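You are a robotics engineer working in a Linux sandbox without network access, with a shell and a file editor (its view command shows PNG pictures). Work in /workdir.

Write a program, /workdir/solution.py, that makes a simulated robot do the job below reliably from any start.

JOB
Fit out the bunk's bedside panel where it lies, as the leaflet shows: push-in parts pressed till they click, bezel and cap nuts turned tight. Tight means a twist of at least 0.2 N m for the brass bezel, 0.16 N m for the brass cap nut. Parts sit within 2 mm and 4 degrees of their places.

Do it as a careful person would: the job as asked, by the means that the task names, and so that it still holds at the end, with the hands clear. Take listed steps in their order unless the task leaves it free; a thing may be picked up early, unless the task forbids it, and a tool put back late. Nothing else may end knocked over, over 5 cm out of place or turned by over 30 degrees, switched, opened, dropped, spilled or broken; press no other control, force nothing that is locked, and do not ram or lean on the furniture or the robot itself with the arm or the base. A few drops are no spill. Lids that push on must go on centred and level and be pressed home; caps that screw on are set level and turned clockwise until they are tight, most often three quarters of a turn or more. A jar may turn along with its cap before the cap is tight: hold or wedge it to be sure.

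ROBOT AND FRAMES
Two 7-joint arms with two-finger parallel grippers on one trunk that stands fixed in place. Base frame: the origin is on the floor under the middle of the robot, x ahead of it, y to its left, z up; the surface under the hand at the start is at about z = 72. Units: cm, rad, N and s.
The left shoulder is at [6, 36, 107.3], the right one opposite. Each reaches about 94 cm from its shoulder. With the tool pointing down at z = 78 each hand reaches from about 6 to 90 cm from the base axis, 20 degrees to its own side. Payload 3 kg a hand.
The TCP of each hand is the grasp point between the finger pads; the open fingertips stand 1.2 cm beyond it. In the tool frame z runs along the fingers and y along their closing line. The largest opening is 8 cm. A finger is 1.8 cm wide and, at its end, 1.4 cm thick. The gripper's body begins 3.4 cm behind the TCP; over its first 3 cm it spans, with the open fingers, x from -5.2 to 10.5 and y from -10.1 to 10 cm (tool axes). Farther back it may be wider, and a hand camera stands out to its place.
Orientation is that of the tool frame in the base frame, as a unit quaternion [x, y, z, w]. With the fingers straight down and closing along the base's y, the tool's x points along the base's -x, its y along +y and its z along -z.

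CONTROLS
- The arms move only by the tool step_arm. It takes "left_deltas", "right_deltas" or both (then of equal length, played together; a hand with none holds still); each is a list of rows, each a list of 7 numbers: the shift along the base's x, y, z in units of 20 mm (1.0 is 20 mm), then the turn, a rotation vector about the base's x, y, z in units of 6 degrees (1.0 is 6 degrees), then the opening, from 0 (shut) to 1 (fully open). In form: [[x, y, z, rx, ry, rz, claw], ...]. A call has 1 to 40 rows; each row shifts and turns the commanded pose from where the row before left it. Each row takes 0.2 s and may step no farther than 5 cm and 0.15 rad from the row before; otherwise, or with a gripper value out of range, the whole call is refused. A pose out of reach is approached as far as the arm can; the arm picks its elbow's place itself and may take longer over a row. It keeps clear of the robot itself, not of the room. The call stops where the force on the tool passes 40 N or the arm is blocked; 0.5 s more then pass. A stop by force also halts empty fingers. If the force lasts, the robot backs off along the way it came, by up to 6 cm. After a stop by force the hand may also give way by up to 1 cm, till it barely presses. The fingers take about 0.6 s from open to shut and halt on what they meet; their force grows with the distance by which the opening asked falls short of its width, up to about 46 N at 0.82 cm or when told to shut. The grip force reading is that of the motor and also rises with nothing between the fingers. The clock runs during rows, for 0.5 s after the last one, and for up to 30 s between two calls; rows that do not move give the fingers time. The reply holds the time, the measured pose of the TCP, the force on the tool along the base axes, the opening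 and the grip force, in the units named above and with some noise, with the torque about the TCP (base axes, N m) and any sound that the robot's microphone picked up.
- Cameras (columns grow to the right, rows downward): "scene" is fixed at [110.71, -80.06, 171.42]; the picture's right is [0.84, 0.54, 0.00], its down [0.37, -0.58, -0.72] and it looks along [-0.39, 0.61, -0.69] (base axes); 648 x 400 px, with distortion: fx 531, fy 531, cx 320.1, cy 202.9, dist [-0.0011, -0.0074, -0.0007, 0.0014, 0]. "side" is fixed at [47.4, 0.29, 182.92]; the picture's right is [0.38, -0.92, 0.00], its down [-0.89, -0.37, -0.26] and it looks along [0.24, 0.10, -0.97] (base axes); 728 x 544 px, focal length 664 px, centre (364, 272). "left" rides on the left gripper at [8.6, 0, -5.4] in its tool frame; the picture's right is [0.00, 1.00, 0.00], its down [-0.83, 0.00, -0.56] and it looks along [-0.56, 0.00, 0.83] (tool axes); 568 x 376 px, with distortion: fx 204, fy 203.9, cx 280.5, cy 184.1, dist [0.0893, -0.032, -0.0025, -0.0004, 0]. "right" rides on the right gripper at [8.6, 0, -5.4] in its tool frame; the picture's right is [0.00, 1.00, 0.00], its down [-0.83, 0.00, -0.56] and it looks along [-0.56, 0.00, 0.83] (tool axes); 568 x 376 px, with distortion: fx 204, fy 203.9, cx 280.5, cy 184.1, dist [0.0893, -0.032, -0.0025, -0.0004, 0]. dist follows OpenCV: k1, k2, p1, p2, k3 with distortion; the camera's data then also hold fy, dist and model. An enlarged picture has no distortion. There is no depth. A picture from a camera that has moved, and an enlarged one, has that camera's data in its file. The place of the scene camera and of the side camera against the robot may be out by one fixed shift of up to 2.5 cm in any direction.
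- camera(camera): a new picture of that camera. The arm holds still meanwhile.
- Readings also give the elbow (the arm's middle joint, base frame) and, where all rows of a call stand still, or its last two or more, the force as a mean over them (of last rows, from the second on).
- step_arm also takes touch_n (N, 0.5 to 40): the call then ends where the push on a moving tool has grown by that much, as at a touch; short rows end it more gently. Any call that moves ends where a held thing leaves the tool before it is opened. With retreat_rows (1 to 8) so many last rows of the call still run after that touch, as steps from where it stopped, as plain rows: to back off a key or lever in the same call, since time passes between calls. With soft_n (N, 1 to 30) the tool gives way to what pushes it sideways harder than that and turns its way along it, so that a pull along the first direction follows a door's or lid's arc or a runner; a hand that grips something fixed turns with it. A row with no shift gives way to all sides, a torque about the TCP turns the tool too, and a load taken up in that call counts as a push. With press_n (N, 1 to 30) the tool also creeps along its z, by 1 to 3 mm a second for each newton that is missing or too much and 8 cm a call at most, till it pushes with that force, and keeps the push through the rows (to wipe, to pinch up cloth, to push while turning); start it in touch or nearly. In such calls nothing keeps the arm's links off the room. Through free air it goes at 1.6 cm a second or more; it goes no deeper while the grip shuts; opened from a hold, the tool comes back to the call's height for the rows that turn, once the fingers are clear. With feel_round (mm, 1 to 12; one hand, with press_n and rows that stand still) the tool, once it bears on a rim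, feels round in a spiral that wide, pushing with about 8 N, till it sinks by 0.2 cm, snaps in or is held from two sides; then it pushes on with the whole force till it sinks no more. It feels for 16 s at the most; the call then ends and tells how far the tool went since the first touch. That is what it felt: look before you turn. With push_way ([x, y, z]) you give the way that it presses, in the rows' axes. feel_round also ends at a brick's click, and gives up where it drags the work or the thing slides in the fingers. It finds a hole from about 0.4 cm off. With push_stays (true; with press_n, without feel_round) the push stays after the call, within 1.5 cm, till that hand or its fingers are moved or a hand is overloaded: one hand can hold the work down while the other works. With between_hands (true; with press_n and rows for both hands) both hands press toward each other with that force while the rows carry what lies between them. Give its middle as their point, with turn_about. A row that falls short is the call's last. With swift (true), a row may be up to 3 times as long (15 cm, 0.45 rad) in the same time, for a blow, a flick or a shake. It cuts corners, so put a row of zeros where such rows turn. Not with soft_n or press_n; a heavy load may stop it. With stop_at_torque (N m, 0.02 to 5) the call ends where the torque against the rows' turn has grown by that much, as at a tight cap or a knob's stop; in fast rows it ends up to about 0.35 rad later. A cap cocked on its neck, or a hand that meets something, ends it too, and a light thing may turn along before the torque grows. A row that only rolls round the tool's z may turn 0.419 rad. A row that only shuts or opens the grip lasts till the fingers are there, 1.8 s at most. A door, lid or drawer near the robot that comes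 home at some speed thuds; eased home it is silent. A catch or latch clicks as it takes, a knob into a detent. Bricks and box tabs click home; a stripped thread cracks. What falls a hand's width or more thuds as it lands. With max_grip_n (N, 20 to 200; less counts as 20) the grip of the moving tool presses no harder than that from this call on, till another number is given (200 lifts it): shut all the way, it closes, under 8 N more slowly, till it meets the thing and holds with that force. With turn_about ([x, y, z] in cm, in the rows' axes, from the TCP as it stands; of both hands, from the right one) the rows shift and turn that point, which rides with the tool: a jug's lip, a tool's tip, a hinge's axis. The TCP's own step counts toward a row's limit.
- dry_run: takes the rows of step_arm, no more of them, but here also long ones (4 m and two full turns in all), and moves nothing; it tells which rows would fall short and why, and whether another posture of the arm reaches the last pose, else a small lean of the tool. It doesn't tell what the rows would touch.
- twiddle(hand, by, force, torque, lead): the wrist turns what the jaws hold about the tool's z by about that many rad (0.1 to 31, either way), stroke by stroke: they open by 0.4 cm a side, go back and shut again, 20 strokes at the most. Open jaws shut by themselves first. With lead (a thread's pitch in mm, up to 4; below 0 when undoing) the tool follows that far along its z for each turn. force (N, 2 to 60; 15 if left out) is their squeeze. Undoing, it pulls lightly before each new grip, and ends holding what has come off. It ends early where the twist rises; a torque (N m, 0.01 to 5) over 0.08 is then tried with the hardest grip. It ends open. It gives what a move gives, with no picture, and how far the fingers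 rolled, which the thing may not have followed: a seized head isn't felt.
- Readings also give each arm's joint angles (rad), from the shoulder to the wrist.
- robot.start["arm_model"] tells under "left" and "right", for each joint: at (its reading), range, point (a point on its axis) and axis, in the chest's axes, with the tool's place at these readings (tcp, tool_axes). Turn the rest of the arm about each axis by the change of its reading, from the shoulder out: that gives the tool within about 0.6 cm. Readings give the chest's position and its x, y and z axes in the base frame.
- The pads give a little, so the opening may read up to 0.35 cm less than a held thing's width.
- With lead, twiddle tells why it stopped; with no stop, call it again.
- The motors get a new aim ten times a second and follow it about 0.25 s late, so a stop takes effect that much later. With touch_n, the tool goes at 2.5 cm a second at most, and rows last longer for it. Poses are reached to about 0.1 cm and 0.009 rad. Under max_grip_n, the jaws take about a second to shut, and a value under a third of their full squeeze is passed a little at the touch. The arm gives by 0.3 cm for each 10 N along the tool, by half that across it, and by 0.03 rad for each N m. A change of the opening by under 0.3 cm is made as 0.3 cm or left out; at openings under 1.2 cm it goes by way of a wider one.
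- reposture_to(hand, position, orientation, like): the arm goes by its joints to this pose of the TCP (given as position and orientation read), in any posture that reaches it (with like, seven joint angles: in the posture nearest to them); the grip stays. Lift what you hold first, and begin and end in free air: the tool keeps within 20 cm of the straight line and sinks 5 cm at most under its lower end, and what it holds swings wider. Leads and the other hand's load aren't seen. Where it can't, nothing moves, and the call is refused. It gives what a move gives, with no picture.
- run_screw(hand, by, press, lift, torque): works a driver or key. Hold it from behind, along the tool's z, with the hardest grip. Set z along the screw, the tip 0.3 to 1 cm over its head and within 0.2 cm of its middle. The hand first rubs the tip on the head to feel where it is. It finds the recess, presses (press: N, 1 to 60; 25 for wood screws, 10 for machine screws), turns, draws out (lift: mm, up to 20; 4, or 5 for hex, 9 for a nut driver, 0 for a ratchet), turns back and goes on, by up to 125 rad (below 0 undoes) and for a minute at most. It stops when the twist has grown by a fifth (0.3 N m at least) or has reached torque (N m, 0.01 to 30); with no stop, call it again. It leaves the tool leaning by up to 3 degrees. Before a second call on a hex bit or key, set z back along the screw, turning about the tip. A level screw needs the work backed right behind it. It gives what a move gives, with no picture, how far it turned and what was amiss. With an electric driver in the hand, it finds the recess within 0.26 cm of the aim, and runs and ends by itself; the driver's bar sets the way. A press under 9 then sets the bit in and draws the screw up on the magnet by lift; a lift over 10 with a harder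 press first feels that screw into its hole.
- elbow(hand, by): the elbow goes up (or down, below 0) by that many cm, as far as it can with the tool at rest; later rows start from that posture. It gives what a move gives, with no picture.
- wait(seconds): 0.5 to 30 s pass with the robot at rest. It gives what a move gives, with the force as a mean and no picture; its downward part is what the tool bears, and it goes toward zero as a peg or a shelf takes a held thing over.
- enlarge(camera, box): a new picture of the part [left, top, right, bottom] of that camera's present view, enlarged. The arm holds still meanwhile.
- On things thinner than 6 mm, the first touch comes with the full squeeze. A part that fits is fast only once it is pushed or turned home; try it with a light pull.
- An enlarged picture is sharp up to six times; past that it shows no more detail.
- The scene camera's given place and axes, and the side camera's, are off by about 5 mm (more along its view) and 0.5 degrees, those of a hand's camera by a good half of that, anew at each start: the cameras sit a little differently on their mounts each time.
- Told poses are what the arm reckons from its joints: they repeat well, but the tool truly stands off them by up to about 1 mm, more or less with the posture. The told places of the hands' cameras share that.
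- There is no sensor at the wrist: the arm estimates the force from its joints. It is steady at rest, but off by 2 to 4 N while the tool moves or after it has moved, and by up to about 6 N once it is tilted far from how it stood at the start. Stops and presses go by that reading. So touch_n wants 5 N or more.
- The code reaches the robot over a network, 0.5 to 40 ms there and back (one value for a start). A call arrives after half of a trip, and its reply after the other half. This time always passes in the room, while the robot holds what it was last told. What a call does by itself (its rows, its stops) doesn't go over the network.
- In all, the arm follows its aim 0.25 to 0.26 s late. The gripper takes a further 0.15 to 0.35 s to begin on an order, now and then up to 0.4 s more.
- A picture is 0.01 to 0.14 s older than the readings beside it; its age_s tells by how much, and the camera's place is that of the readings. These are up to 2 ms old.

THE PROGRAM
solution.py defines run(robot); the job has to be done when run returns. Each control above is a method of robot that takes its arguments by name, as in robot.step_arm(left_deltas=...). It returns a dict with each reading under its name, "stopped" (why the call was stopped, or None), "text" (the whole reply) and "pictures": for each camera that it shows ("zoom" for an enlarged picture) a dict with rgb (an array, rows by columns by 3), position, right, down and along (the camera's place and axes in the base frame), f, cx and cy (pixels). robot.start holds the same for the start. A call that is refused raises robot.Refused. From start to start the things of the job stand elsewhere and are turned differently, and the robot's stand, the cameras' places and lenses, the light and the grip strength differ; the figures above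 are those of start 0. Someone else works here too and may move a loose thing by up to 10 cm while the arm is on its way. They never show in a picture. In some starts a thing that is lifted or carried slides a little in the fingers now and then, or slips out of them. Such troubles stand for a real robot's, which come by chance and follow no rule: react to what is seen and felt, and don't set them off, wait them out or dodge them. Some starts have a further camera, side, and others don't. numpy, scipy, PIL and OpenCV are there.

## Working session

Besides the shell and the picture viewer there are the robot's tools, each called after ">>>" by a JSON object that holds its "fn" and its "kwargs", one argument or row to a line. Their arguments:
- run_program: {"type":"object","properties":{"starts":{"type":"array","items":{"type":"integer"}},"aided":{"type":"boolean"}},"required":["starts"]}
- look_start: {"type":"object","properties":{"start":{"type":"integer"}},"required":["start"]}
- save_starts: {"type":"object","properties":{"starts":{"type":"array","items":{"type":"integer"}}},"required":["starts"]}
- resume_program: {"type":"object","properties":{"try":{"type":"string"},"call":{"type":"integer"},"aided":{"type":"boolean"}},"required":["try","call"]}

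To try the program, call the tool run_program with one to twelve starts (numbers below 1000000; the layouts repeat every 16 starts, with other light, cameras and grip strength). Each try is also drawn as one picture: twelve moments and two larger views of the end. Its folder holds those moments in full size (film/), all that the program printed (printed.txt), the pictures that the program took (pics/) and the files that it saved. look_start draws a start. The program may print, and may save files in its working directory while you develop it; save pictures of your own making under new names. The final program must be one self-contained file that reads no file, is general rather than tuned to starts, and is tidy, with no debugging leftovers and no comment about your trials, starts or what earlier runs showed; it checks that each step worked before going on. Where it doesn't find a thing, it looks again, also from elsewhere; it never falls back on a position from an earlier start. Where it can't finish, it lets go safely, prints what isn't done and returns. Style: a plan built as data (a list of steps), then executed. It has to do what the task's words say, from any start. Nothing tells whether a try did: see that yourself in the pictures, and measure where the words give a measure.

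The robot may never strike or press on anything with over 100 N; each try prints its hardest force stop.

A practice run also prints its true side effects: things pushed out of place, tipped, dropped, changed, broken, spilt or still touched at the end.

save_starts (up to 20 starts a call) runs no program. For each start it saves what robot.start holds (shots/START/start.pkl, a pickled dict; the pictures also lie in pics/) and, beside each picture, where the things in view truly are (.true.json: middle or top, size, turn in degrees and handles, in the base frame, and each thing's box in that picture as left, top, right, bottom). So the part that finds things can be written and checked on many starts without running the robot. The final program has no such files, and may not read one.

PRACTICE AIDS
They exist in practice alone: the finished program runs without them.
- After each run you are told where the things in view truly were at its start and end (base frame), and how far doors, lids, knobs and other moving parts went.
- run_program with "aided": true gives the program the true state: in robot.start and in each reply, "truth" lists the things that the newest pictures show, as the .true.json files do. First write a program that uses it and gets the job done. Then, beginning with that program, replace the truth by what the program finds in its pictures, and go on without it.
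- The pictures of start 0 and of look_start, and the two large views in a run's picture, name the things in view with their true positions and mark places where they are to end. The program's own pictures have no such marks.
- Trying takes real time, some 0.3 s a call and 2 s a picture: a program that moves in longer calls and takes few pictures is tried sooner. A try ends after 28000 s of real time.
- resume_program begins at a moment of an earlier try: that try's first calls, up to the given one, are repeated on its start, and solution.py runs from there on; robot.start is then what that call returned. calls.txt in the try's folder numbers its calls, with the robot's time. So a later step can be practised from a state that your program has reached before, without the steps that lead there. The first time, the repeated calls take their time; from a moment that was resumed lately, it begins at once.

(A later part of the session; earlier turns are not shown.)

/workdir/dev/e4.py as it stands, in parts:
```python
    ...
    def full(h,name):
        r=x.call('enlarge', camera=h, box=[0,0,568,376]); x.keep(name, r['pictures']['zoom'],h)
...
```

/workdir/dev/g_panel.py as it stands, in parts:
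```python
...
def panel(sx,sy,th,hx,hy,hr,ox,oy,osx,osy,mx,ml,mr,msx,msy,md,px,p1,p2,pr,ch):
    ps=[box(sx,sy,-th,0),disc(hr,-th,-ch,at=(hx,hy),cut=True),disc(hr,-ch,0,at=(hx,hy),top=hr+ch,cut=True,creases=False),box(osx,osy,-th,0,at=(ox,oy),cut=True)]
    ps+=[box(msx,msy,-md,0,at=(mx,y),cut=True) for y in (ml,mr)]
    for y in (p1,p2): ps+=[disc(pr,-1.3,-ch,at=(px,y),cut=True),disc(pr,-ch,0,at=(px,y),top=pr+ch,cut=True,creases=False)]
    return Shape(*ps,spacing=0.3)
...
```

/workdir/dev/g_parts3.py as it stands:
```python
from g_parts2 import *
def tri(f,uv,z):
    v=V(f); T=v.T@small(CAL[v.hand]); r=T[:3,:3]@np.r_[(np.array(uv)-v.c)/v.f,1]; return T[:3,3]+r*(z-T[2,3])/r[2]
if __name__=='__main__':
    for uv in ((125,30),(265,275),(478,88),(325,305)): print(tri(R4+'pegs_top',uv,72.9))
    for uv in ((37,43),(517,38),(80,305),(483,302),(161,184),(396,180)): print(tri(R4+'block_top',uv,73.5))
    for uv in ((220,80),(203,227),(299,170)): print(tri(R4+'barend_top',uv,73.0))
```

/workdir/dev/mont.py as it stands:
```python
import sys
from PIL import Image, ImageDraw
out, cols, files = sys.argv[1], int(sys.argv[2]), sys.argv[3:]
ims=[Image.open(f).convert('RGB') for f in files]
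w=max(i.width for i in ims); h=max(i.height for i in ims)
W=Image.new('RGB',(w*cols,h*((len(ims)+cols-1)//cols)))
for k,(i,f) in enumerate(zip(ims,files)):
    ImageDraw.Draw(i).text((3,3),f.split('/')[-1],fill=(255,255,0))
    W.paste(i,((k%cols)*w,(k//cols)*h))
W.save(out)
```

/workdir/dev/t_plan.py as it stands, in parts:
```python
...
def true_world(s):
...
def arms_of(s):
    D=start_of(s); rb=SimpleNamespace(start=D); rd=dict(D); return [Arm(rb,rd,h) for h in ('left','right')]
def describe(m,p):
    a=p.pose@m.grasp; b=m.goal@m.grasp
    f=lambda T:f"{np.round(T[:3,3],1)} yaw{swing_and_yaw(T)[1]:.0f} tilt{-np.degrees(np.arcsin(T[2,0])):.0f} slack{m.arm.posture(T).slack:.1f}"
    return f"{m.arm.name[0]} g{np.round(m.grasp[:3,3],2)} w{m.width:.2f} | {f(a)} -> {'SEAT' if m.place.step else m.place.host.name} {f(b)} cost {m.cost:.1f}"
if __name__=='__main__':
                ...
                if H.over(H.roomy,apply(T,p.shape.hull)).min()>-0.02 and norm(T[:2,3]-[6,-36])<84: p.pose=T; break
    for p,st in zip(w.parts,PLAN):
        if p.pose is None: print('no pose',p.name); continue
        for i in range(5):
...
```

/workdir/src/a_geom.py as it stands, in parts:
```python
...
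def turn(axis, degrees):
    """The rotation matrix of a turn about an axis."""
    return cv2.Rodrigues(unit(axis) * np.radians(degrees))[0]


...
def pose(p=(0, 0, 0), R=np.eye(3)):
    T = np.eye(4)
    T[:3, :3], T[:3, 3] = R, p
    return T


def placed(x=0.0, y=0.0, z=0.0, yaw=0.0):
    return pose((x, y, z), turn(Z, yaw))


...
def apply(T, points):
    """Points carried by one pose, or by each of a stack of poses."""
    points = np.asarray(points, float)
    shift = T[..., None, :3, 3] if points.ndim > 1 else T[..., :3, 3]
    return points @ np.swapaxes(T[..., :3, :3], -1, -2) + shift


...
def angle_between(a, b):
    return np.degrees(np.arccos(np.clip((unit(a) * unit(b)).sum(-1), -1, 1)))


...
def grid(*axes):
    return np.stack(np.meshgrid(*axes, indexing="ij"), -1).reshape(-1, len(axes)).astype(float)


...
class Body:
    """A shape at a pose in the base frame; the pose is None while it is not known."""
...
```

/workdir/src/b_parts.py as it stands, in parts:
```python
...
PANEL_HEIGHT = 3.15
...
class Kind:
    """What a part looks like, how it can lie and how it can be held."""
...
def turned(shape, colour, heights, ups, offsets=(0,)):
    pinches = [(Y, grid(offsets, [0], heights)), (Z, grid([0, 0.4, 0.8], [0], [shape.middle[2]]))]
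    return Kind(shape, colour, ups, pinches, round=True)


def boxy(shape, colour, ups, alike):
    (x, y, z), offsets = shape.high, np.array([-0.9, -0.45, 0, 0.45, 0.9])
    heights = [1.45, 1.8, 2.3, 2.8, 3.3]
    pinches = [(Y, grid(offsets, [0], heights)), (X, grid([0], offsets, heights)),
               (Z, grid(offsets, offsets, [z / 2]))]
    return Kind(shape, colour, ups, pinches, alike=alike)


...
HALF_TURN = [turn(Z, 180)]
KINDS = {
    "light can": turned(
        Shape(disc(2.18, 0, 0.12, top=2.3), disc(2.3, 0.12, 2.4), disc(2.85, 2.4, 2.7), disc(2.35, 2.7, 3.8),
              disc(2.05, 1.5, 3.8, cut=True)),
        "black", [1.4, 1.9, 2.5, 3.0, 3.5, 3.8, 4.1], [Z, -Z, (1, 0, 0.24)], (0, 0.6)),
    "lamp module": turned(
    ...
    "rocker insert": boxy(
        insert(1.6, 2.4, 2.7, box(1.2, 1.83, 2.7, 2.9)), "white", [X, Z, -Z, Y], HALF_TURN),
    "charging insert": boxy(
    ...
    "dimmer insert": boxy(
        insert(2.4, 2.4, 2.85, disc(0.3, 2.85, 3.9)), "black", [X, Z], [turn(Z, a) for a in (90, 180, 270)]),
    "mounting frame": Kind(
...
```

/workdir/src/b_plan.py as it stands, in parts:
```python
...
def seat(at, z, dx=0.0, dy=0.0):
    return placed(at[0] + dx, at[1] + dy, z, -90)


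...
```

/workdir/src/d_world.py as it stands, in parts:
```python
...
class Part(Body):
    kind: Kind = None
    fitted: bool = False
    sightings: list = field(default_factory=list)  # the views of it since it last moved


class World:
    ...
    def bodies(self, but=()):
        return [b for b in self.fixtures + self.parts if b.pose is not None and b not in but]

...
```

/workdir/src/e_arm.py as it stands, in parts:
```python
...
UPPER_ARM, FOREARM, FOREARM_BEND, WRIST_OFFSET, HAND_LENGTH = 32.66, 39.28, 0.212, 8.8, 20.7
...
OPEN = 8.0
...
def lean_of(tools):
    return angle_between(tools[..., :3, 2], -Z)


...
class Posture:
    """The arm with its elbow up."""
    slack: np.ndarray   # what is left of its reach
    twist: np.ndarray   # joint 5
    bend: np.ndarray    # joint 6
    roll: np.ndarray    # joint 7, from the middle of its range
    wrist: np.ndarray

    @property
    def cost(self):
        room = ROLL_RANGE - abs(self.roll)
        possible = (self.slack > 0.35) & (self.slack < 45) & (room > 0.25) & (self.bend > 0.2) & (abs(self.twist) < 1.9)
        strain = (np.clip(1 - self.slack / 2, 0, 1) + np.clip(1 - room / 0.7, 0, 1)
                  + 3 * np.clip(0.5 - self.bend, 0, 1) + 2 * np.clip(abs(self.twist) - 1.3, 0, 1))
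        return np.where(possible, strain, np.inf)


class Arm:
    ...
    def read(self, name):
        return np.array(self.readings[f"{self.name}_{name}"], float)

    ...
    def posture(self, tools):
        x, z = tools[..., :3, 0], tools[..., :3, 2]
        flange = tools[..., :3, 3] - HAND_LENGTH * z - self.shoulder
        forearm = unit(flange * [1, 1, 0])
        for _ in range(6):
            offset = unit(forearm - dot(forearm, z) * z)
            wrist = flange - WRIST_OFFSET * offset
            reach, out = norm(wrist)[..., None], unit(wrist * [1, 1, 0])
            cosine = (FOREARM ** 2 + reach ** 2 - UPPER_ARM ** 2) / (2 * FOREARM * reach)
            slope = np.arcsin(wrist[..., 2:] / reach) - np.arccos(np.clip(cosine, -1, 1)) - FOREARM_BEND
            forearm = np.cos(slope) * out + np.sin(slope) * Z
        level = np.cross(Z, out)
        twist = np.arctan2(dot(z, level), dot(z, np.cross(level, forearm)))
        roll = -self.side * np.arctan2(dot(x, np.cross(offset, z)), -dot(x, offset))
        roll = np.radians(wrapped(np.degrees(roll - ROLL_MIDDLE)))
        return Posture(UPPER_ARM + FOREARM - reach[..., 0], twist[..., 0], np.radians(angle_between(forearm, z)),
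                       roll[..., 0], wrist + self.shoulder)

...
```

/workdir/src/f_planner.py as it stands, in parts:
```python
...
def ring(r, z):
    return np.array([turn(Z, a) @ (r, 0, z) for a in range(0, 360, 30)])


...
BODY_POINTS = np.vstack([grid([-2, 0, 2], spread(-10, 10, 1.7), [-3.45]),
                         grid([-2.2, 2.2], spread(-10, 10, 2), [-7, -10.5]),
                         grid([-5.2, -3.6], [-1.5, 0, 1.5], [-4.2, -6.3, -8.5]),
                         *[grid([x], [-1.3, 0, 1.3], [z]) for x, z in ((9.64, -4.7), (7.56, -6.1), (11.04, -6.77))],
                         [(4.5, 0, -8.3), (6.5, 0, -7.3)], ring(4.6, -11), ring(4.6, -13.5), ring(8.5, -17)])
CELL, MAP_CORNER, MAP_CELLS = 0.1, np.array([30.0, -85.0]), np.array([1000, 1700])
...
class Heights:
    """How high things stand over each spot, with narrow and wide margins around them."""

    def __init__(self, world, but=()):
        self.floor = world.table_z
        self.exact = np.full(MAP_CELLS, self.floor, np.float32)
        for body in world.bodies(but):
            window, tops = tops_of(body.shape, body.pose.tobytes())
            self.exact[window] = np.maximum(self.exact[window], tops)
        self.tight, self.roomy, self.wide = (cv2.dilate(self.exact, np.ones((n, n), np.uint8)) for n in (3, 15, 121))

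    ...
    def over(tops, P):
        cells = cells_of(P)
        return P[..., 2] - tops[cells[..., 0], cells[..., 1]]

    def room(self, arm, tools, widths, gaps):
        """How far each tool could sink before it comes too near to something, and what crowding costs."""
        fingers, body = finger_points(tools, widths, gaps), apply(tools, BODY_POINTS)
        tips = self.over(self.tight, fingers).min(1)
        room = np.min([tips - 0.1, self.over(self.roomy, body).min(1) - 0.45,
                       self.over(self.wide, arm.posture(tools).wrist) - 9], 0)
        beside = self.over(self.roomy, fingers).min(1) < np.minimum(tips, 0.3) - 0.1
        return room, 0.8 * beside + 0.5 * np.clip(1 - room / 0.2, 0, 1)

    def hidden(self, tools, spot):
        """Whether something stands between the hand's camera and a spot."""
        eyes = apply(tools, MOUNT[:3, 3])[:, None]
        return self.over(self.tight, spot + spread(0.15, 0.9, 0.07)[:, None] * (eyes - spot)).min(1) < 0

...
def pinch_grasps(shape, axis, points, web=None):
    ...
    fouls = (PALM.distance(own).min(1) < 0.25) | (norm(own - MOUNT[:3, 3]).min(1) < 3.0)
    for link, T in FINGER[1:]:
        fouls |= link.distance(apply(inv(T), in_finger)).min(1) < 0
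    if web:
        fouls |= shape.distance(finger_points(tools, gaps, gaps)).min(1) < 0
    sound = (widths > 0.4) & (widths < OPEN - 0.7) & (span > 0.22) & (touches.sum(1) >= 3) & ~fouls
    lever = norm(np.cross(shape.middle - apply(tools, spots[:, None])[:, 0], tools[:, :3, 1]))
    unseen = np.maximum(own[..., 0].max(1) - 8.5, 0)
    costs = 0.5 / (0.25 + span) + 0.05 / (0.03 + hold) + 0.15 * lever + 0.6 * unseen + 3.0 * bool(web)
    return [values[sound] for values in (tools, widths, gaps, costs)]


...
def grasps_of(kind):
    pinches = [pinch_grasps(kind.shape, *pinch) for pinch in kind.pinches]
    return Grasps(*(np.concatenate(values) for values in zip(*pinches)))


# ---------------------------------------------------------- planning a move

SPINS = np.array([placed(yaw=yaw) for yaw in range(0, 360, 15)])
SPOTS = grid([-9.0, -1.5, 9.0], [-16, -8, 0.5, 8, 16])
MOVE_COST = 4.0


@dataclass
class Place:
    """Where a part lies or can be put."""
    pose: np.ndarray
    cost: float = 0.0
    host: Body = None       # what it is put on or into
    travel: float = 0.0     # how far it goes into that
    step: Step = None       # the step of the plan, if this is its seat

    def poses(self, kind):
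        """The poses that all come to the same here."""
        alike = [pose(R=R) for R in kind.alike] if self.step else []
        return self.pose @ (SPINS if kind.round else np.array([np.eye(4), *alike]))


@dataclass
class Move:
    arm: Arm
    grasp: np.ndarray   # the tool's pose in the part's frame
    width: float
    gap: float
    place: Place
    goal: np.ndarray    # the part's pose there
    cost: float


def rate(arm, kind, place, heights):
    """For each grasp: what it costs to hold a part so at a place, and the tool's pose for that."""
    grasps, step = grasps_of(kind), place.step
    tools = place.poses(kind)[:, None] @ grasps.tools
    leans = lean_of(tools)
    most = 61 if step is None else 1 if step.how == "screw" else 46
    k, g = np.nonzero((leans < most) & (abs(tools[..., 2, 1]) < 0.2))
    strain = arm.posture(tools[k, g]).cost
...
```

```bash
cd /workdir/dev && python - <<'E'
from t_plan import *
w=true_world(0); arms=arms_of(0); w.parts[-1].pose=None
for p,st in list(zip(w.parts,PLAN))[:13]: p.pose=w.panel.pose@st.seat; p.fitted=True
p=w.parts[13]; st=PLAN[13]; H=Heights(w,[p]); G=grasps_of(p.kind)
for pl in (Place(p.pose),Place(w.panel.pose@st.seat,0,w.panel,st.travel,st)):
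    for a in arms:
        c,T=rate(a,p.kind,pl,H); print(a.name,np.isfinite(c).sum(),c.min())
        T=pl.pose@G.tools; v=lean_of(T)<1
        print(H.room(a,T[v],G.widths[v],G.gaps[v])[0], a.posture(T[v]).cost)
print(G.tools[v][:,:3,3].T)
E
```

```text
left 0 inf
[-5.55 -5.55 -4.65 -4.65 -3.75 -3.75 -3.55 -3.55 -5.55 -5.55 -4.65 -4.65 -3.75 -3.75 -3.55 -3.55 -5.55 -5.55 -4.65 -4.65 -3.75 -3.75 -3.55 -3.55 -5.55 -5.55 -4.65 -4.65
 -3.75 -3.75 -3.55 -3.55 -5.55 -5.55 -4.65 -4.65 -3.75 -3.75 -3.55 -3.55] [  inf 0.225   inf 0.189   inf 0.152   inf 0.144   inf 0.279   inf 0.242   inf 0.205   inf 0.196   inf 0.352   inf 0.314   inf 0.276   inf 0.267   inf 0.415   inf 0.377
   inf 0.337   inf 0.328   inf 0.452   inf 0.413   inf 0.373   inf 0.364]
right 0 inf
[-5.55 -5.55 -4.65 -4.65 -3.75 -3.75 -3.55 -3.55 -5.55 -5.55 -4.65 -4.65 -3.75 -3.75 -3.55 -3.55 -5.55 -5.55 -4.65 -4.65 -3.75 -3.75 -3.55 -3.55 -5.55 -5.55 -4.65 -4.65
 -3.75 -3.75 -3.55 -3.55 -5.55 -5.55 -4.65 -4.65 -3.75 -3.75 -3.55 -3.55] [0.054   inf 0.021   inf 0.      inf 0.      inf 0.      inf 0.      inf 0.      inf 0.      inf 0.      inf 0.      inf 0.      inf 0.      inf 0.      inf 0.      inf
 0.      inf 0.      inf 0.      inf 0.      inf 0.      inf 0.      inf]
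left 166 0.0
[0.9 0.9 1.8 1.8 2.7 2.7 2.9 2.9 0.9 0.9 1.8 1.8 2.7 2.7 2.9 2.9 0.9 0.9 1.8 1.8 2.7 2.7 2.9 2.9 0.9 0.9 1.8 1.8 2.7 2.7 2.9 2.9 0.9 0.9 1.8 1.8 2.7 2.7 2.9 2.9] [ 0. inf  0. inf  0. inf  0. inf  0. inf  0. inf  0. inf  0. inf  0. inf  0. inf  0. inf  0. inf  0. inf  0. inf  0. inf  0. inf  0. inf  0. inf  0. inf  0. inf]
right 134 0.0
[0.9 0.9 1.8 1.8 2.7 2.7 2.9 2.9 0.9 0.9 1.8 1.8 2.7 2.7 2.9 2.9 0.9 0.9 1.8 1.8 2.7 2.7 2.9 2.9 0.9 0.9 1.8 1.8 2.7 2.7 2.9 2.9 0.9 0.9 1.8 1.8 2.7 2.7 2.9 2.9] [  inf   inf   inf   inf   inf   inf   inf   inf   inf 0.488   inf 0.447   inf 0.412   inf 0.405   inf 0.      inf 0.      inf 0.      inf 0.      inf 0.      inf 0.
   inf 0.      inf 0.      inf 0.      inf 0.      inf 0.      inf 0.   ]
[[-5.  -5.  -5.  -5.  -5.  -5.  -5.  -5.  -3.  -3.  -3.  -3.  -3.  -3.  -3.  -3.   0.   0.   0.   0.   0.   0.   0.   0.   3.   3.   3.   3.   3.   3.   3.   3.   5.
   5.   5.   5.   5.   5.   5.   5. ]
 [ 0.   0.   0.   0.   0.   0.   0.   0.   0.   0.   0.   0.   0.   0.   0.   0.   0.   0.   0.   0.   0.   0.   0.   0.   0.   0.   0.   0.   0.   0.   0.   0.   0.
   0.   0.   0.   0.   0.   0.   0. ]
 [-0.4 -0.4  0.5  0.5  1.4  1.4  1.6  1.6 -0.4 -0.4  0.5  0.5  1.4  1.4  1.6  1.6 -0.4 -0.4  0.5  0.5  1.4  1.4  1.6  1.6 -0.4 -0.4  0.5  0.5  1.4  1.4  1.6  1.6 -0.4
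  -0.4  0.5  0.5  1.4  1.4  1.6  1.6]]
```

```bash
cd /workdir && python - <<'E'
p='src/f_planner.py'; s=open(p).read()
s=s.replace('''    def __init__(self, world, but=()):
        self.floor = world.table_z
        self.exact = np.full(MAP_CELLS, self.floor, np.float32)
        for body in world.bodies(but):
''','''    def __init__(self, world, but=(), coming=()):
        self.floor = world.table_z
        self.exact = np.full(MAP_CELLS, self.floor, np.float32)
        for body in [*world.bodies(but), *coming]:
''')
s=s.replace('''    costs = 0.5 / (0.25 + span) + 0.05 / (0.03 + hold) + 0.15 * lever + 0.6 * unseen + 3.0 * bool(web)
''','''    costs = (0.5 / (0.25 + span) + 0.05 / (0.03 + hold) + abs(spots[:, 0]) + 0.15 * lever + 0.6 * unseen
             + 3.0 * bool(web))
''')
i=s.index('# ---------------------------------------------------------- planning a move')
s=s[:i]+'''# ---------------------------------------------------------- planning a move

SPINS = np.array([placed(yaw=yaw) for yaw in range(0, 360, 15)])
SPOTS = np.vstack([grid([-9.0, -1.5, 9.0], [-16, -8, 0.5, 8, 16], [0]),
                   grid([-14, -6], [-38, -29, 29, 38], [-PANEL_HEIGHT])])
MOVE_COST = 4.0


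@dataclass
class Place:
    """Where a part lies or can be put."""
    pose: np.ndarray
    cost: float = 0.0
    host: Body = None       # what it goes into
    travel: float = 0.0     # how far it goes into that
    step: Step = None       # the step of the plan, if this is its seat

    def poses(self, kind):
        """The poses that all come to the same here."""
        alike = [pose(R=R) for R in kind.alike] if self.step else []
        return self.pose @ (SPINS if kind.round else np.array([np.eye(4), *alike]))


@dataclass
class Move:
    arm: Arm
    grasp: np.ndarray   # the tool's pose in the part's frame
    width: float
    gap: float
    place: Place
    goal: np.ndarray    # the part's pose there
    cost: float
    askew: bool         # whether the fingers meet the part's corners rather than its faces


class Planner:
    """Finds the cheapest series of moves that brings a part to its seat, with room for what is coming."""

    def __init__(self, world, arms, part, step, coming=()):
        self.world, self.arms, self.part, self.kind = world, arms, part, part.kind
        self.grasps, self.heights = grasps_of(part.kind), Heights(world, [part], coming)
        self.seat = Place(world.panel.pose @ step.seat, 0.0, world.panel, step.travel, step)

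    def rate(self, place, heights, wider=0.0):
        """For each arm and grasp: what it costs to hold the part so at a place, and the tool's pose for that."""
        grasps, step = self.grasps, place.step
        tools = place.poses(self.kind)[:, None] @ grasps.tools
        leans = lean_of(tools)
        most = 61 if step is None else 1 if step.how == "screw" else 46
        spare = step.travel - step.hold if step and step.hold else 0
        foot = place.pose[:3, 3] + place.travel * Z if place.host else apply(place.pose, self.kind.shape.middle)
        costs = np.full((len(self.arms), *leans.shape), np.inf)
        for a, arm in enumerate(self.arms):
            k, g = np.nonzero((leans < most) & (abs(tools[..., 2, 1]) < 0.2))
            strain = arm.posture(tools[k, g]).cost
            k, g, strain = (values[np.isfinite(strain)] for values in (k, g, strain))
            if len(k):
                room, crowding = heights.room(arm, tools[k, g], grasps.widths[g], grasps.gaps[g] + wider)
                blind = heights.hidden(pose((place.travel + 2) * Z) @ tools[k, g], foot + 0.3 * Z)
                sight = np.array([leans[k, g], np.maximum(-tools[k, g, 2, 0], 0), blind]).T @ (
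                    (0.09, 4, 3) if step else (0.015, 0.5, 1.5))
                short = (room < 0) * (1 - 0.5 * room)
                costs[a, k, g] = np.where(room < -spare, np.inf, strain + crowding + sight + short)
        return costs.min(1), tools[costs.argmin(1), np.arange(len(grasps.tools))]

    def stations(self, rests):
        """The places where the part can be put down to be gripped anew."""
        kind, heights, places = self.kind, self.heights, []
        for rest, spot in itertools.product(rests, SPOTS):
            hull = apply(rest, kind.shape.hull)
            feet, on_end = hull[hull[:, 2] < 0.06], abs(rest[2, 2]) > 0.9
            steady = np.ptp(feet[:, :2], axis=0).max() > 0.4 * hull[:, 2].max()
            for yaw in [] if not steady else [0] if kind.round and on_end else range(0, 360, 30):
                T = self.world.panel.pose @ placed(*spot, yaw)
                borne = (np.abs(heights.over(heights.exact, apply(T, feet))) < 0.1).mean() > 0.95
                if borne and heights.over(heights.roomy, apply(T, hull)).min() > -0.05 and self.on_table(T, hull):
                    places.append(Place(T @ rest, 1.5 * (kind.round and not on_end)))
        if self.part.name == "peg":
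            block = self.world.block
            places += [Place(block.pose @ placed(0, y, 0.4), 0.0, block, 1.4) for y in (-2.4, 2.4)]
        return places

    def on_table(self, T, hull):
        return apply(inv(self.world.panel.pose) @ T, hull)[:, 0].min() > -18.5

    def onward(self, rests):
        """Places to go to, and for each arm and grasp the cost from there on and the tool's pose there."""
        places = [self.seat, *self.stations(rests)] if rests else [self.seat]
        holds, tools = map(np.array, zip(*(self.rate(place, self.heights) for place in places)))
        left = np.r_[0, np.full(len(places) - 1, np.inf)]
        for _ in range(4):
            costs = holds + (left + [place.cost for place in places])[:, None, None] + self.grasps.costs + MOVE_COST
            left[1:] = (holds[1:] + costs.min(0)).min((1, 2))
        return places, costs, tools

    def can_grip(self):
        return np.isfinite(self.rate(Place(self.part.pose), self.heights)[0]).any()

    def first_move(self, onward, skew=0.0, aside=False):
        """The best move from where the part lies, with the fingers turned by a skew against its faces."""
        (places, costs, tools), part = onward, self.part
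        middle = pose(part.middle)
        start = Place(middle @ placed(yaw=skew) @ inv(middle) @ part.pose)
        wider = 2 * part.shape.radius * np.sin(np.radians(abs(skew)))
        picks, pick_tools = self.rate(start, Heights(self.world, [part]) if aside else self.heights, wider)
        for tool in part.failures:
            picks += 3.0 * (np.abs(pick_tools - tool).max((2, 3)) < 0.3)
        barred = [bool(place.step and (skew or aside)) or bool(skew) and place.pose[2, :3] @ part.pose[2, :3] < 0.9
                  for place in places]
        totals = picks + costs + np.where(barred, np.inf, 0)[:, None, None] + 0.1 * abs(skew)
        i, a, g = np.unravel_index(totals.argmin(), totals.shape)
        grasp = inv(start.pose) @ pick_tools[a, g]
        return Move(self.arms[a], inv(part.pose) @ pick_tools[a, g], self.grasps.widths[g],
                    min(self.grasps.gaps[g] + wider, OPEN), places[i],
                    tools[i, a, g] @ inv(grasp) @ inv(start.pose) @ part.pose, totals.min(), bool(skew))

    def plan(self, aside=False):
        """The move to make next, or None if the part cannot be brought to its seat."""
        kind, up = self.kind, self.part.pose[2, :3]
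        usual = [rest for rest in kind.rests if rest[2, 2] > 0.99 or rest[2, :3] @ up > 0.9
                 or kind.round and abs(rest[2, 2] - up[2]) < 0.2]
        for rests, enough in (([], 9.5), (usual, np.inf), (kind.rests, np.inf)):
            onward = self.onward(rests)
            move = self.first_move(onward, aside=aside)
            if not np.isfinite(move.cost) and rests and not kind.round:
                move = min((self.first_move(onward, skew) for skew in (-40, -25, -12, 12, 25, 40)),
                           key=lambda move: move.cost)
            if move.cost < enough:
                return move
        return None
'''
open(p,'w').write(s)
p='src/d_world.py'; s=open(p).read()
s=s.replace('''    sightings: list = field(default_factory=list)  # the views of it since it last moved
''','''    failures: list = field(default_factory=list)  # the tool's poses in which gripping it failed
''')
open(p,'w').write(s)
p='src/e_arm.py'; s=open(p).read()
s=s.replace('''possible = (self.slack > 0.35) & (self.slack < 45) & (room > 0.25) & (self.bend > 0.2) & (abs(self.twist) < 1.9)
        strain = (np.clip(1 - self.slack / 2, 0, 1) +''','''possible = (self.slack > 0.15) & (self.slack < 45) & (room > 0.25) & (self.bend > 0.15) & (abs(self.twist) < 1.9)
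        strain = (2 * np.clip(1 - self.slack / 2, 0, 1) ** 2 +''')
open(p,'w').write(s)
p='src/b_parts.py'; s=open(p).read()
s=s.replace('''def boxy(shape, colour, ups, alike):
    (x, y, z), offsets = shape.high, np.array([-0.9, -0.45, 0, 0.45, 0.9])''','''def boxy(shape, colour, ups):
    offsets = np.array([-0.9, -0.45, 0, 0.45, 0.9])''').replace('[z / 2]))]\n    return Kind(shape, colour, ups, pinches, alike=alike)','[shape.middle[2]]))]\n    return Kind(shape, colour, ups, pinches)')
s=s.replace('[X, Z, -Z, Y], HALF_TURN)','[X, Z, -Z, Y])').replace('[X, Z], [turn(Z, a) for a in (90, 180, 270)])','[X, Z])')
open(p,'w').write(s)
p='dev/t_plan.py'; s=open(p).read()
i=s.index('    for p,st in zip(w.parts,PLAN):\n        if p.pose is None')
s=s[:i]+'''    ghost=lambda st:Body('',KINDS[st.part].shape,'',w.panel.pose@st.seat)
    for n,(p,st) in enumerate(zip(w.parts,PLAN)):
        if p.pose is None: print('no pose',p.name); continue
        for j in range(n+1,18):
            q=w.parts[j]
            if n>=8 and q.pose is not None and not Planner(w,arms,q,PLAN[j],[ghost(st)]).can_grip() and Planner(w,arms,q,PLAN[j]).can_grip():
                m=Planner(w,arms,q,PLAN[j],[ghost(x) for x in PLAN[n:j]]).plan(aside=True)
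                print('  ASIDE',q.name,describe(m,q) if m else None)
                if m: q.pose=m.goal
        for i in range(5):
            t=time.time(); m=Planner(w,arms,p,st).plan()
            if m is None: print('  NO PLAN',p.name,p.pose[:3,3]); break
            print(' ',p.name[-12:].ljust(12),describe(m,p),f'{time.time()-t:.1f}s'); p.pose=m.goal
            if m.place.step: break
        p.pose=w.panel.pose@st.seat; p.fitted=True
'''
s=s.replace("else m.place.host.name} {f(b)} cost {m.cost:.1f}\"","else 'block' if m.place.host else 'put'} {f(b)} cost {m.cost:.1f}{' ASKEW' if m.askew else ''}\"")
open(p,'w').write(s)
E
cd dev; (python t_plan.py 0 1 2 3 4 5 6 7 > /tmp/p1.txt &  python t_plan.py 8 9 10 11 12 13 14 15 > /tmp/p2.txt; wait); cat /tmp/p1.txt /tmp/p2.txt | grep -E "START|NO PLAN|no pose|ASIDE|ASKEW|slack0\.[0-4]" | cut -c1-190
```

```text
START 0
  NO PLAN rocker insert [90.136 -8.898 72.8  ]
  ASIDE book bar l g[3.  0.  1.6] w1.80 | [57.2 10.1 73.6] yaw-99 tilt-0 slack21.7 -> put [67.5 47.1 73.6] yaw-120 tilt-0 slack16.7 cost 11.5
START 1
  NO PLAN brass bezel [93.2 45.5 72. ]
  ASIDE book bar l g[-3.  -0.   1.6] w1.80 | [55.2 19.1 73.6] yaw-84 tilt0 slack26.8 -> put [ 58.  -18.5  73.6] yaw-90 tilt0 slack4.1 cost 11.0
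START 2
  NO PLAN dimmer insert [86.019 -5.207 73.2  ]
START 3
START 4
START 5
  NO PLAN light can [92.1 17.8 72. ]
START 6
  immer insert r g[0.9  0.   1.95] w3.90 | [ 86.6 -25.6  74.1] yaw164 tilt-15 slack2.4 -> put [ 63.  -13.   77.3] yaw120 tilt-15 slack18.3 cost 20.1 ASKEW 3.4s
  edge bracket l g[ 0.  -0.4  4.5] w1.80 | [75.5 13.5 78.4] yaw-180 tilt0 slack7.2 -> SEAT [ 64.8 -18.5  79.6] yaw-180 tilt0 slack0.2 cost 6.3 0.0s
  ASIDE book bar l g[-3.   0.   1.6] w1.80 | [55.  -7.4 73.6] yaw-86 tilt0 slack13.8 -> put [67.5 27.1 73.6] yaw-120 tilt0 slack17.0 cost 10.4
START 7
  NO PLAN opal lens [90.5 35.6 72. ]
  ASIDE book bar l g[-3.   0.   1.6] w1.80 | [56.4 12.1 73.6] yaw-92 tilt0 slack23.2 -> put [67.5 47.1 73.6] yaw-120 tilt0 slack16.7 cost 10.8
START 8
  NO PLAN brass bezel [93.4 41.1 72. ]
  ASIDE book bar r g[-3.   0.   1.6] w1.80 | [55.9 11.3 73.6] yaw84 tilt0 slack10.6 -> put [ 68.6 -38.   73.6] yaw150 tilt0 slack16.6 cost 10.4
START 9
  rging insert r g[ 0.9  -0.82  1.07] w2.90 | [ 92.1 -35.7  73.9] yaw151 tilt-45 slack0.7 -> put [ 63.  -25.4  77.1] yaw-90 tilt-45 slack19.1 cost 21.1 ASKEW 5.9s
  NO PLAN opal lens [91.7 24.6 72. ]
  ASIDE book bar l g[-3.   0.   1.6] w1.80 | [55.7 -3.5 73.6] yaw-102 tilt0 slack15.7 -> put [67.5 32.1 73.6] yaw-120 tilt0 slack17.5 cost 10.5
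  peg          r g[0.8 0.  3.3] w6.60 | [ 86.7 -47.2  73.8] yaw104 tilt-15 slack0.4 -> put [ 70.5 -16.5  76.9] yaw-0 tilt-15 slack7.1 cost 20.7 2.4s
START 10
  NO PLAN book bar [57.9 -6.8 72. ]
START 11
  ASIDE book bar l g[-3.   0.   1.6] w1.80 | [56.4  5.1 73.6] yaw-81 tilt0 slack19.9 -> put [67.5 37.1 73.6] yaw-120 tilt0 slack17.7 cost 10.7
START 12
  ASIDE book bar r g[3.  0.  1.6] w1.80 | [57.   5.  73.6] yaw93 tilt-0 slack13.9 -> put [ 68.6 -43.   73.6] yaw150 tilt-0 slack16.2 cost 11.2
START 13
START 14
  rging insert r g[0.9  0.9  1.45] w2.90 | [ 86.3 -15.7  73.9] yaw158 tilt-15 slack0.4 -> put [ 63.9 -19.5  77.1] yaw-0 tilt-15 slack14.5 cost 19.2 6.3s
  NO PLAN opal lens [92.6 30.5 72. ]
  ASIDE book bar r g[5.  0.  1.6] w1.80 | [56.6 -3.3 73.6] yaw83 tilt-0 slack18.9 -> put [ 70.3 -35.   73.6] yaw150 tilt-0 slack14.9 cost 10.8
START 15
  switch cover r g[1.15 0.96 1.7 ] w5.20 | [ 89.5 -27.4  73.7] yaw144 tilt-30 slack1.1 -> put [70.5  0.5 76.9] yaw-90 tilt-30 slack8.5 cost 16.5 ASKEW 0.2s
```

```bash
cd /workdir/dev && python - <<'E'
from t_plan import *
for s,name in ((0,'rocker insert'),(1,'brass bezel'),(2,'dimmer insert'),(5,'light can'),(7,'opal lens'),(8,'brass bezel'),(9,'opal lens'),(14,'opal lens')):
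    w=true_world(s); arms=arms_of(s); w.leaflet.pose=None
    n=[p.name for p in w.parts].index(name)
    for p,st in list(zip(w.parts,PLAN))[:n]: p.pose=w.panel.pose@st.seat; p.fitted=True
    p=w.parts[n]; m=Planner(w,arms,p,PLAN[n]).plan(); print(s,name,describe(m,p) if m else None)
    if m is None:
        G=grasps_of(p.kind); H=Heights(w,[p]); T=(Place(p.pose).poses(p.kind)[:,None]@G.tools); k,g=np.nonzero((lean_of(T)<61)&(abs(T[...,2,1])<.2)); T=T[k,g]
        for a in arms:
            P=a.posture(T); r=H.room(a,T,G.widths[g],G.gaps[g])[0]
            for i in np.argsort(-P.slack-5*np.minimum(r,0))[:4]:
                if P.slack[i]>-1: print('   ',a.name,T[i,:3,3],'lean',lean_of(T[i]).round(),'camz',T[i,2,0].round(2),np.round([P.slack[i],P.bend[i],P.twist[i],P.roll[i],r[i],P.wrist[i,2]],2))
E
```

```text
0 rocker insert None
1 brass bezel None
2 dimmer insert None
5 light can None
    left [91.529 17.615 75.5  ] lean 30.0 camz 0.5 [-0.9   0.71  0.42 -1.54  0.51 90.42]
7 opal lens None
    left [89.901 35.642 73.7  ] lean 15.0 camz -0.26 [ 0.12  0.82 -0.02  0.7   0.21 91.42]
    left [89.901 35.642 73.55 ] lean 15.0 camz -0.26 [ 0.08  0.83 -0.02  0.7   0.06 91.27]
    left [89.901 35.642 73.4  ] lean 15.0 camz -0.26 [ 0.05  0.84 -0.02  0.7  -0.09 91.12]
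    left [90.5 35.6 73.7] lean 15.0 camz -0.26 [-0.47  0.88 -0.02  0.7   0.21 91.42]
8 brass bezel None
9 opal lens None
14 opal lens None
```

```bash
cd /workdir && ls runs/004_start0 | grep -iE "hand|fing" ; cat dev/g_hand.py; python dev/mont.py /tmp/a.png 3 $(ls runs/004_start0/*hand*.png | head -6)
```

```text
fing0.pkl
fing0.png
fing1.5.pkl
fing1.5.png
fing4.pkl
fing4.png
fing8.pkl
fing8.png
finger_front.pkl
finger_front.png
finger_side.pkl
finger_side.png
hand-90.pkl
hand-90.png
hand0.pkl
hand0.png
hand45.pkl
hand45.png
hand90.pkl
hand90.png
from g_parts3 import *
# overlay of a candidate hand model on pictures of the right hand taken by the left camera, and on own finger pictures
def lines(w):
    L=[]
    def bx(x0,x1,y0,y1,z0,z1):
        S=Shape(box(x1-x0,y1-y0,z0,z1,at=((x0+x1)/2,(y0+y1)/2)),spacing=.15); L.append(S.points)
    for s in(1,-1):
        bx(-.9,.9,*sorted((s*w/2,s*(w/2+1.4))),-.8,1.2)
        bx(-1.05,1.05,*sorted((s*(w/2+1.0),s*(w/2+2.7))),-3.6,-2.6)
    bx(-2,2,-10,10,-10.5,-3.5); bx(-5.2,-2.6,-1.5,1.5,-8.5,-3.9); bx(7.4,10.5,-1.3,1.3,-7.5,-4.2)
    L.append(Shape(disc(4.5,-20,-11),spacing=.3).points)
    return np.vstack(L)
ims=[]
for n in ('hand0','hand90','hand-90','finger_front','fing4','fing0'):
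    v=V(R4+n); T=v.T@small(CAL[v.hand]); w=v.d['right_w']
    uv=v.proj(T,apply(pose(*v.d['right_pose']),lines(w)))
    im=cv2.resize(v.rgb,None,fx=1.5,fy=1.5)
    for u in uv:
        if abs(u).max()<3000: cv2.circle(im,tuple(np.round((u+.5)*1.5-.5).astype(int)),1,(255,0,0),-1)
    ims.append(im); print(n,w)
Image.fromarray(np.vstack([np.hstack(ims[i:i+2]) for i in (0,2,4)])).save('/tmp/a.png')
```

View /tmp/a.png

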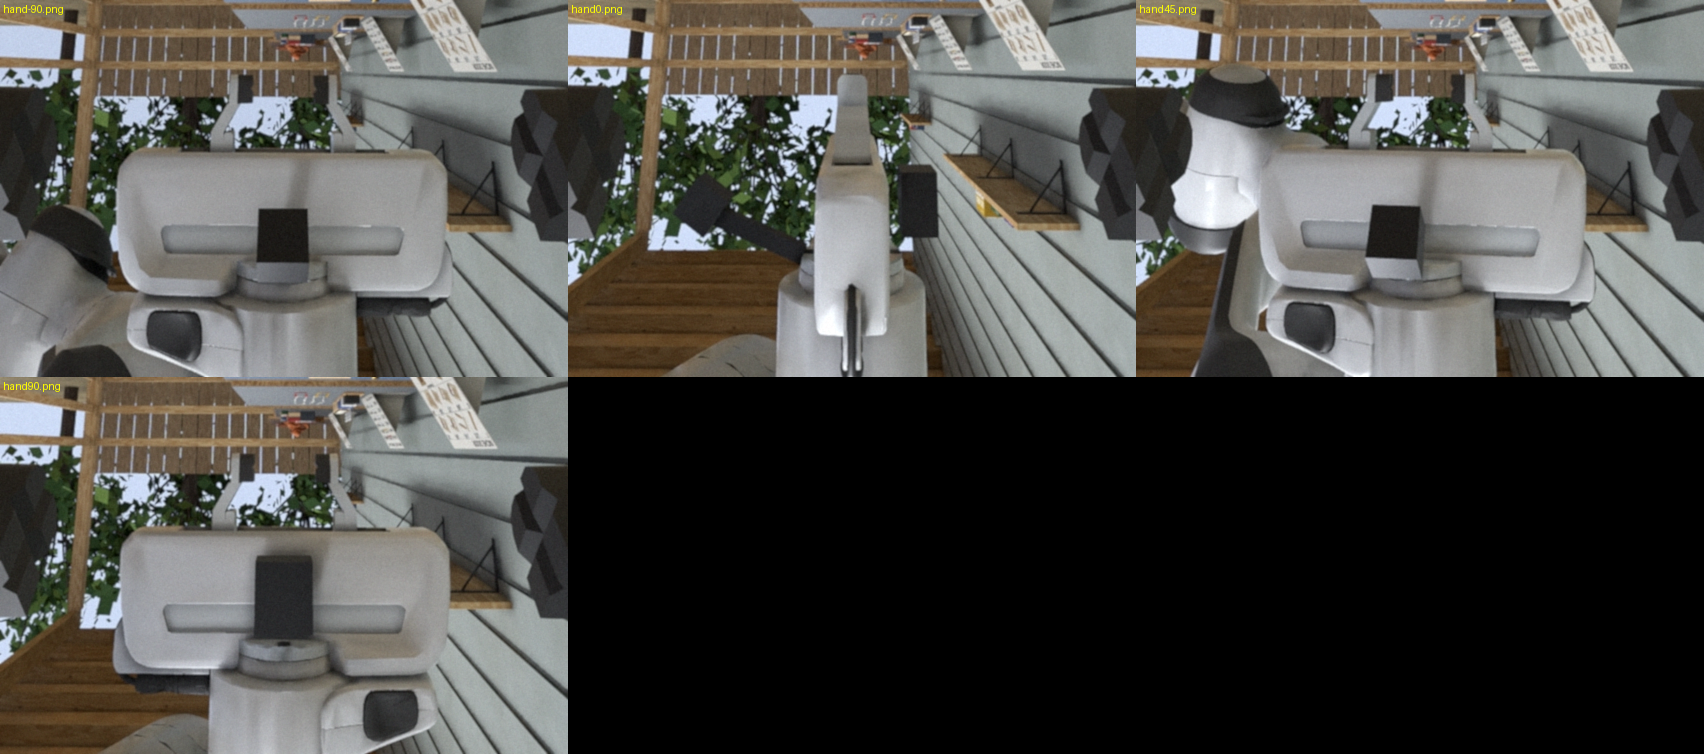

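```bash
cd /workdir && python - <<'E'
p='src/f_planner.py'; s=open(p).read()
s=s.replace("ring(4.6, -11), ring(4.6, -13.5), ring(8.5, -17)])","ring(4.7, -11), ring(4.7, -14), ring(4.7, -17)])")
s=s.replace("for n in (3, 15, 121))","for n in (3, 15, 81))")
s=s.replace("self.over(self.wide, arm.posture(tools).wrist) - 9], 0)","self.over(self.wide, arm.posture(tools).housing).min(1) - 5.9], 0)")
open(p,'w').write(s)
p='src/e_arm.py'; s=open(p).read()
s=s.replace("    wrist: np.ndarray\n","    housing: np.ndarray  # points along the axis of joint 6\n")
s=s.replace('''        return Posture(UPPER_ARM + FOREARM - reach[..., 0], twist[..., 0], np.radians(angle_between(forearm, z)),
                       roll[..., 0], wrist + self.shoulder)''','''        housing = np.stack([self.shoulder + wrist + side * np.cross(offset, z) for side in (-7, 0, 7)], -2)
        return Posture(UPPER_ARM + FOREARM - reach[..., 0], twist[..., 0], np.radians(angle_between(forearm, z)),
                       roll[..., 0], housing)''')
open(p,'w').write(s)
E
cd dev; cat > t_far.py <<'E'
from t_plan import *
for s,name in ((0,'rocker insert'),(1,'brass bezel'),(2,'dimmer insert'),(3,'rocker insert'),(5,'light can'),(7,'opal lens'),(8,'brass bezel'),(9,'opal lens'),(14,'opal lens')):
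    w=true_world(s); arms=arms_of(s); w.leaflet.pose=None
    n=[p.name for p in w.parts].index(name)
    for p,st in list(zip(w.parts,PLAN))[:n]: p.pose=w.panel.pose@st.seat; p.fitted=True
    p=w.parts[n]; m=Planner(w,arms,p,PLAN[n]).plan(); print(s,name,describe(m,p) if m else None)
    if m is None:
        G=grasps_of(p.kind); H=Heights(w,[p]); T=(Place(p.pose).poses(p.kind)[:,None]@G.tools); k,g=np.nonzero((lean_of(T)<61)&(abs(T[...,2,1])<.2)); T=T[k,g]
        for a in arms:
            P=a.posture(T); r=H.room(a,T,G.widths[g],G.gaps[g])[0]
            for i in np.argsort(-np.minimum(P.slack-.15,0)-.3*np.minimum(r,0))[:7]:
                if P.slack[i]>-2: 
                    b=H.over(H.roomy,apply(T[i],BODY_POINTS))
                    print('   ',a.name,T[i,:3,3],'lean',lean_of(T[i]).round(),'camz',T[i,2,0].round(2),np.round([P.slack[i],P.bend[i],P.twist[i],P.roll[i],r[i]],2),'body',b.min().round(1),BODY_POINTS[b.argmin()],'wrist',H.over(H.wide,P.housing[i]).min().round(1))
E
python t_far.py
```

```text
0 rocker insert None
    right [86.868 -9.357 73.7  ] lean 30.0 camz 0.5 [ 1.69  0.37 -0.25 -1.97 -0.86] body -0.4 [-5.2 -1.5 -4.2] wrist 11.1
    right [87.858 -9.218 73.7  ] lean 30.0 camz 0.5 [ 0.77  0.44 -0.21 -2.01 -0.86] body -0.4 [-5.2 -1.5 -4.2] wrist 11.1
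    right [87.363 -9.288 73.7  ] lean 30.0 camz 0.5 [ 1.23  0.4  -0.23 -1.99 -0.86] body -0.4 [-5.2 -1.5 -4.2] wrist 11.1
    right [88.353 -9.149 73.7  ] lean 30.0 camz 0.5 [ 0.31  0.48 -0.19 -2.03 -0.86] body -0.4 [-5.2 -1.5 -4.2] wrist 11.2
    right [86.868 -9.357 73.25 ] lean 30.0 camz 0.5 [ 1.56  0.37 -0.24 -1.97 -1.31] body -0.9 [-5.2 -1.5 -4.2] wrist 10.6
    right [87.858 -9.218 73.25 ] lean 30.0 camz 0.5 [ 0.64  0.44 -0.21 -2.01 -1.31] body -0.9 [-5.2 -1.5 -4.2] wrist 10.7
    right [87.363 -9.288 73.25 ] lean 30.0 camz 0.5 [ 1.1   0.4  -0.23 -1.99 -1.31] body -0.9 [-5.2 -1.5 -4.2] wrist 10.7
1 brass bezel None
    left [92.615 45.365 74.3  ] lean 30.0 camz 0.5 [ 0.04  0.54  0.12 -2.15  0.71] body 1.7 [-5.2 -1.5 -8.5] wrist 7.0
    left [92.6   45.521 74.3  ] lean 30.0 camz 0.5 [ 0.02  0.55 -0.14 -2.61  0.71] body 1.7 [-5.2 -1.5 -8.5] wrist 7.1
    left [92.615 45.365 73.8  ] lean 30.0 camz 0.5 [-0.09  0.56  0.12 -2.15  0.21] body 1.2 [-5.2 -1.5 -8.5] wrist 6.5
    left [92.6   45.521 73.8  ] lean 30.0 camz 0.5 [-0.11  0.57 -0.14 -2.61  0.21] body 1.2 [-5.2 -1.5 -8.5] wrist 6.6
    left [92.615 45.365 73.2  ] lean 30.0 camz 0.5 [-0.26  0.55  0.12 -2.15 -0.39] body 0.6 [-5.2 -1.5 -8.5] wrist 5.9
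    left [92.6   45.521 73.2  ] lean 30.0 camz 0.5 [-0.28  0.56 -0.14 -2.61 -0.39] body 0.6 [-5.2 -1.5 -8.5] wrist 6.0
    left [93.785 45.635 74.3  ] lean 45.0 camz 0.71 [-0.    0.25  0.27 -1.86 -1.34] body -0.8 [-5.2 -1.5 -8.5] wrist 4.6
2 dimmer insert None
    right [87.343 -5.797 74.1  ] lean 45.0 camz 0.71 [-0.47  0.73 -0.91 -0.92 -2.21] body -1.8 [-5.2 -1.5 -4.2] wrist 7.8
    right [87.617 -6.411 74.1  ] lean 60.0 camz 0.87 [-0.37  0.77  1.32  2.14 -2.95] body -2.5 [-5.2 -1.5 -4.2] wrist 7.1
    right [87.343 -5.797 74.1  ] lean 60.0 camz 0.87 [-0.1   0.74 -1.33 -0.58 -3.9 ] body -3.5 [-5.2 -1.5 -4.2] wrist 4.9
    right [87.663 -5.939 74.1  ] lean 45.0 camz 0.71 [-0.69  0.73 -0.91 -0.92 -2.21] body -1.8 [-5.2 -1.5 -4.2] wrist 7.8
    right [87.343 -5.797 73.65 ] lean 45.0 camz 0.71 [-0.6   0.72 -0.92 -0.91 -2.66] body -2.2 [-5.2 -1.5 -4.2] wrist 7.4
    right [87.663 -5.939 74.1  ] lean 60.0 camz 0.87 [-0.32  0.74 -1.33 -0.58 -3.9 ] body -3.5 [-5.2 -1.5 -4.2] wrist 4.9
    right [87.343 -5.797 73.65 ] lean 60.0 camz 0.87 [-0.25  0.74 -1.34 -0.57 -4.35] body -3.9 [-5.2 -1.5 -4.2] wrist 4.6
3 rocker insert r g[ 0.9 -0.   2.3] w2.40 | [ 91.9 -45.8  73.7] yaw171 tilt-30 slack0.6 -> put [ 63.  -25.3  76.9] yaw-90 tilt-30 slack20.4 cost 19.2
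5 light can None
    left [91.513 17.925 75.5  ] lean 30.0 camz 0.5 [ 0.13  0.52 -0.   -2.36  0.51] body 1.0 [-5.2 -1.5 -6.3] wrist 8.1
    left [91.513 17.925 75.   ] lean 30.0 camz 0.5 [ 0.    0.57 -0.   -2.36  0.01] body 0.5 [-5.2 -1.5 -6.3] wrist 7.6
    left [91.501 17.769 75.5  ] lean 30.0 camz 0.5 [-0.12  0.61  0.24 -1.92  0.51] body 1.0 [-5.2 -1.5 -6.3] wrist 8.5
    left [91.565 18.072 75.5  ] lean 30.0 camz 0.5 [-0.12  0.61 -0.24 -2.8   0.51] body 1.0 [-5.2  1.5 -6.3] wrist 7.1
    left [91.501 17.769 75.   ] lean 30.0 camz 0.5 [-0.25  0.61  0.24 -1.92  0.01] body 0.5 [-5.2 -1.5 -6.3] wrist 8.0
    left [91.654 18.201 75.5  ] lean 45.0 camz 0.71 [ 0.18  0.49 -0.89  2.59 -1.32] body -0.9 [-2.     6.667 -3.45 ] wrist 5.0
    left [91.565 18.072 75.   ] lean 30.0 camz 0.5 [-0.25  0.61 -0.24 -2.8   0.01] body 0.5 [-5.2  1.5 -6.3] wrist 6.6
7 opal lens None
    left [89.901 35.642 73.7  ] lean 15.0 camz -0.26 [ 0.12  0.82 -0.02  0.7   0.21] body 1.8 [ 9.64 -1.3  -4.7 ] wrist 10.4
    left [89.901 35.642 73.55 ] lean 15.0 camz -0.26 [ 0.08  0.83 -0.02  0.7   0.06] body 1.7 [ 9.64 -1.3  -4.7 ] wrist 10.2
    left [89.901 35.642 73.4  ] lean 15.0 camz -0.26 [ 0.05  0.84 -0.02  0.7  -0.09] body 1.5 [ 9.64 -1.3  -4.7 ] wrist 10.1
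    left [91.099 35.558 73.7  ] lean 30.0 camz -0.5 [ 1.86  0.34 -0.09  0.64 -1.4 ] body -0.9 [ 9.64 -1.3  -4.7 ] wrist 7.9
    left [89.901 35.642 73.7  ] lean 30.0 camz -0.5 [ 3.    0.28 -0.11  0.62 -1.4 ] body -0.9 [ 9.64 -1.3  -4.7 ] wrist 7.8
    left [91.099 35.558 73.55 ] lean 30.0 camz -0.5 [ 1.82  0.34 -0.09  0.64 -1.55] body -1.1 [ 9.64 -1.3  -4.7 ] wrist 7.7
    left [89.901 35.642 73.55 ] lean 30.0 camz -0.5 [ 2.96  0.28 -0.11  0.62 -1.55] body -1.1 [ 9.64 -1.3  -4.7 ] wrist 7.7
8 brass bezel l g[-0.6 -0.   2.3] w5.80 | [92.8 41.  74.3] yaw-169 tilt-30 slack0.2 -> put [69.9 -6.7 77.4] yaw-165 tilt-30 slack7.5 cost 12.7
9 opal lens None
    left [92.299 24.642 73.7  ] lean 30.0 camz 0.5 [-0.14  0.57  0.19 -2.01  0.11] body 0.8 [-5.2 -1.5 -4.2] wrist 6.6
    left [92.299 24.642 73.55 ] lean 30.0 camz 0.5 [-0.18  0.57  0.19 -2.01 -0.04] body 0.7 [-5.2 -1.5 -4.2] wrist 6.4
    left [91.7 24.6 73.7] lean 30.0 camz 0.5 [ 0.41  0.48  0.22 -1.98 -1.29] body -0.8 [-5.2 -1.5 -6.3] wrist 6.6
    left [91.7 24.6 73.7] lean 30.0 camz 0.5 [ 0.54  0.44 -0.07 -2.47 -1.29] body -0.8 [-5.2 -1.5 -6.3] wrist 6.4
    left [91.7 24.6 73.7] lean 30.0 camz 0.5 [ 0.54  0.44 -0.07 -2.47 -1.29] body -0.8 [-5.2 -1.5 -6.3] wrist 6.4
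    left [91.7 24.6 73.7] lean 30.0 camz 0.5 [ 0.41  0.48  0.22 -1.98 -1.29] body -0.8 [-5.2 -1.5 -6.3] wrist 6.6
    left [91.7 24.6 73.7] lean 30.0 camz -0.5 [ 0.41  0.48  0.22  1.16 -1.4 ] body -0.9 [ 9.64 -1.3  -4.7 ] wrist 6.6
14 opal lens l g[0.  0.  1.7] w4.58 | [92.6 30.5 73.7] yaw175 tilt-30 slack0.3 -> SEAT [77.  7. 78.] yaw-150 tilt-30 slack7.4 cost 13.4
```

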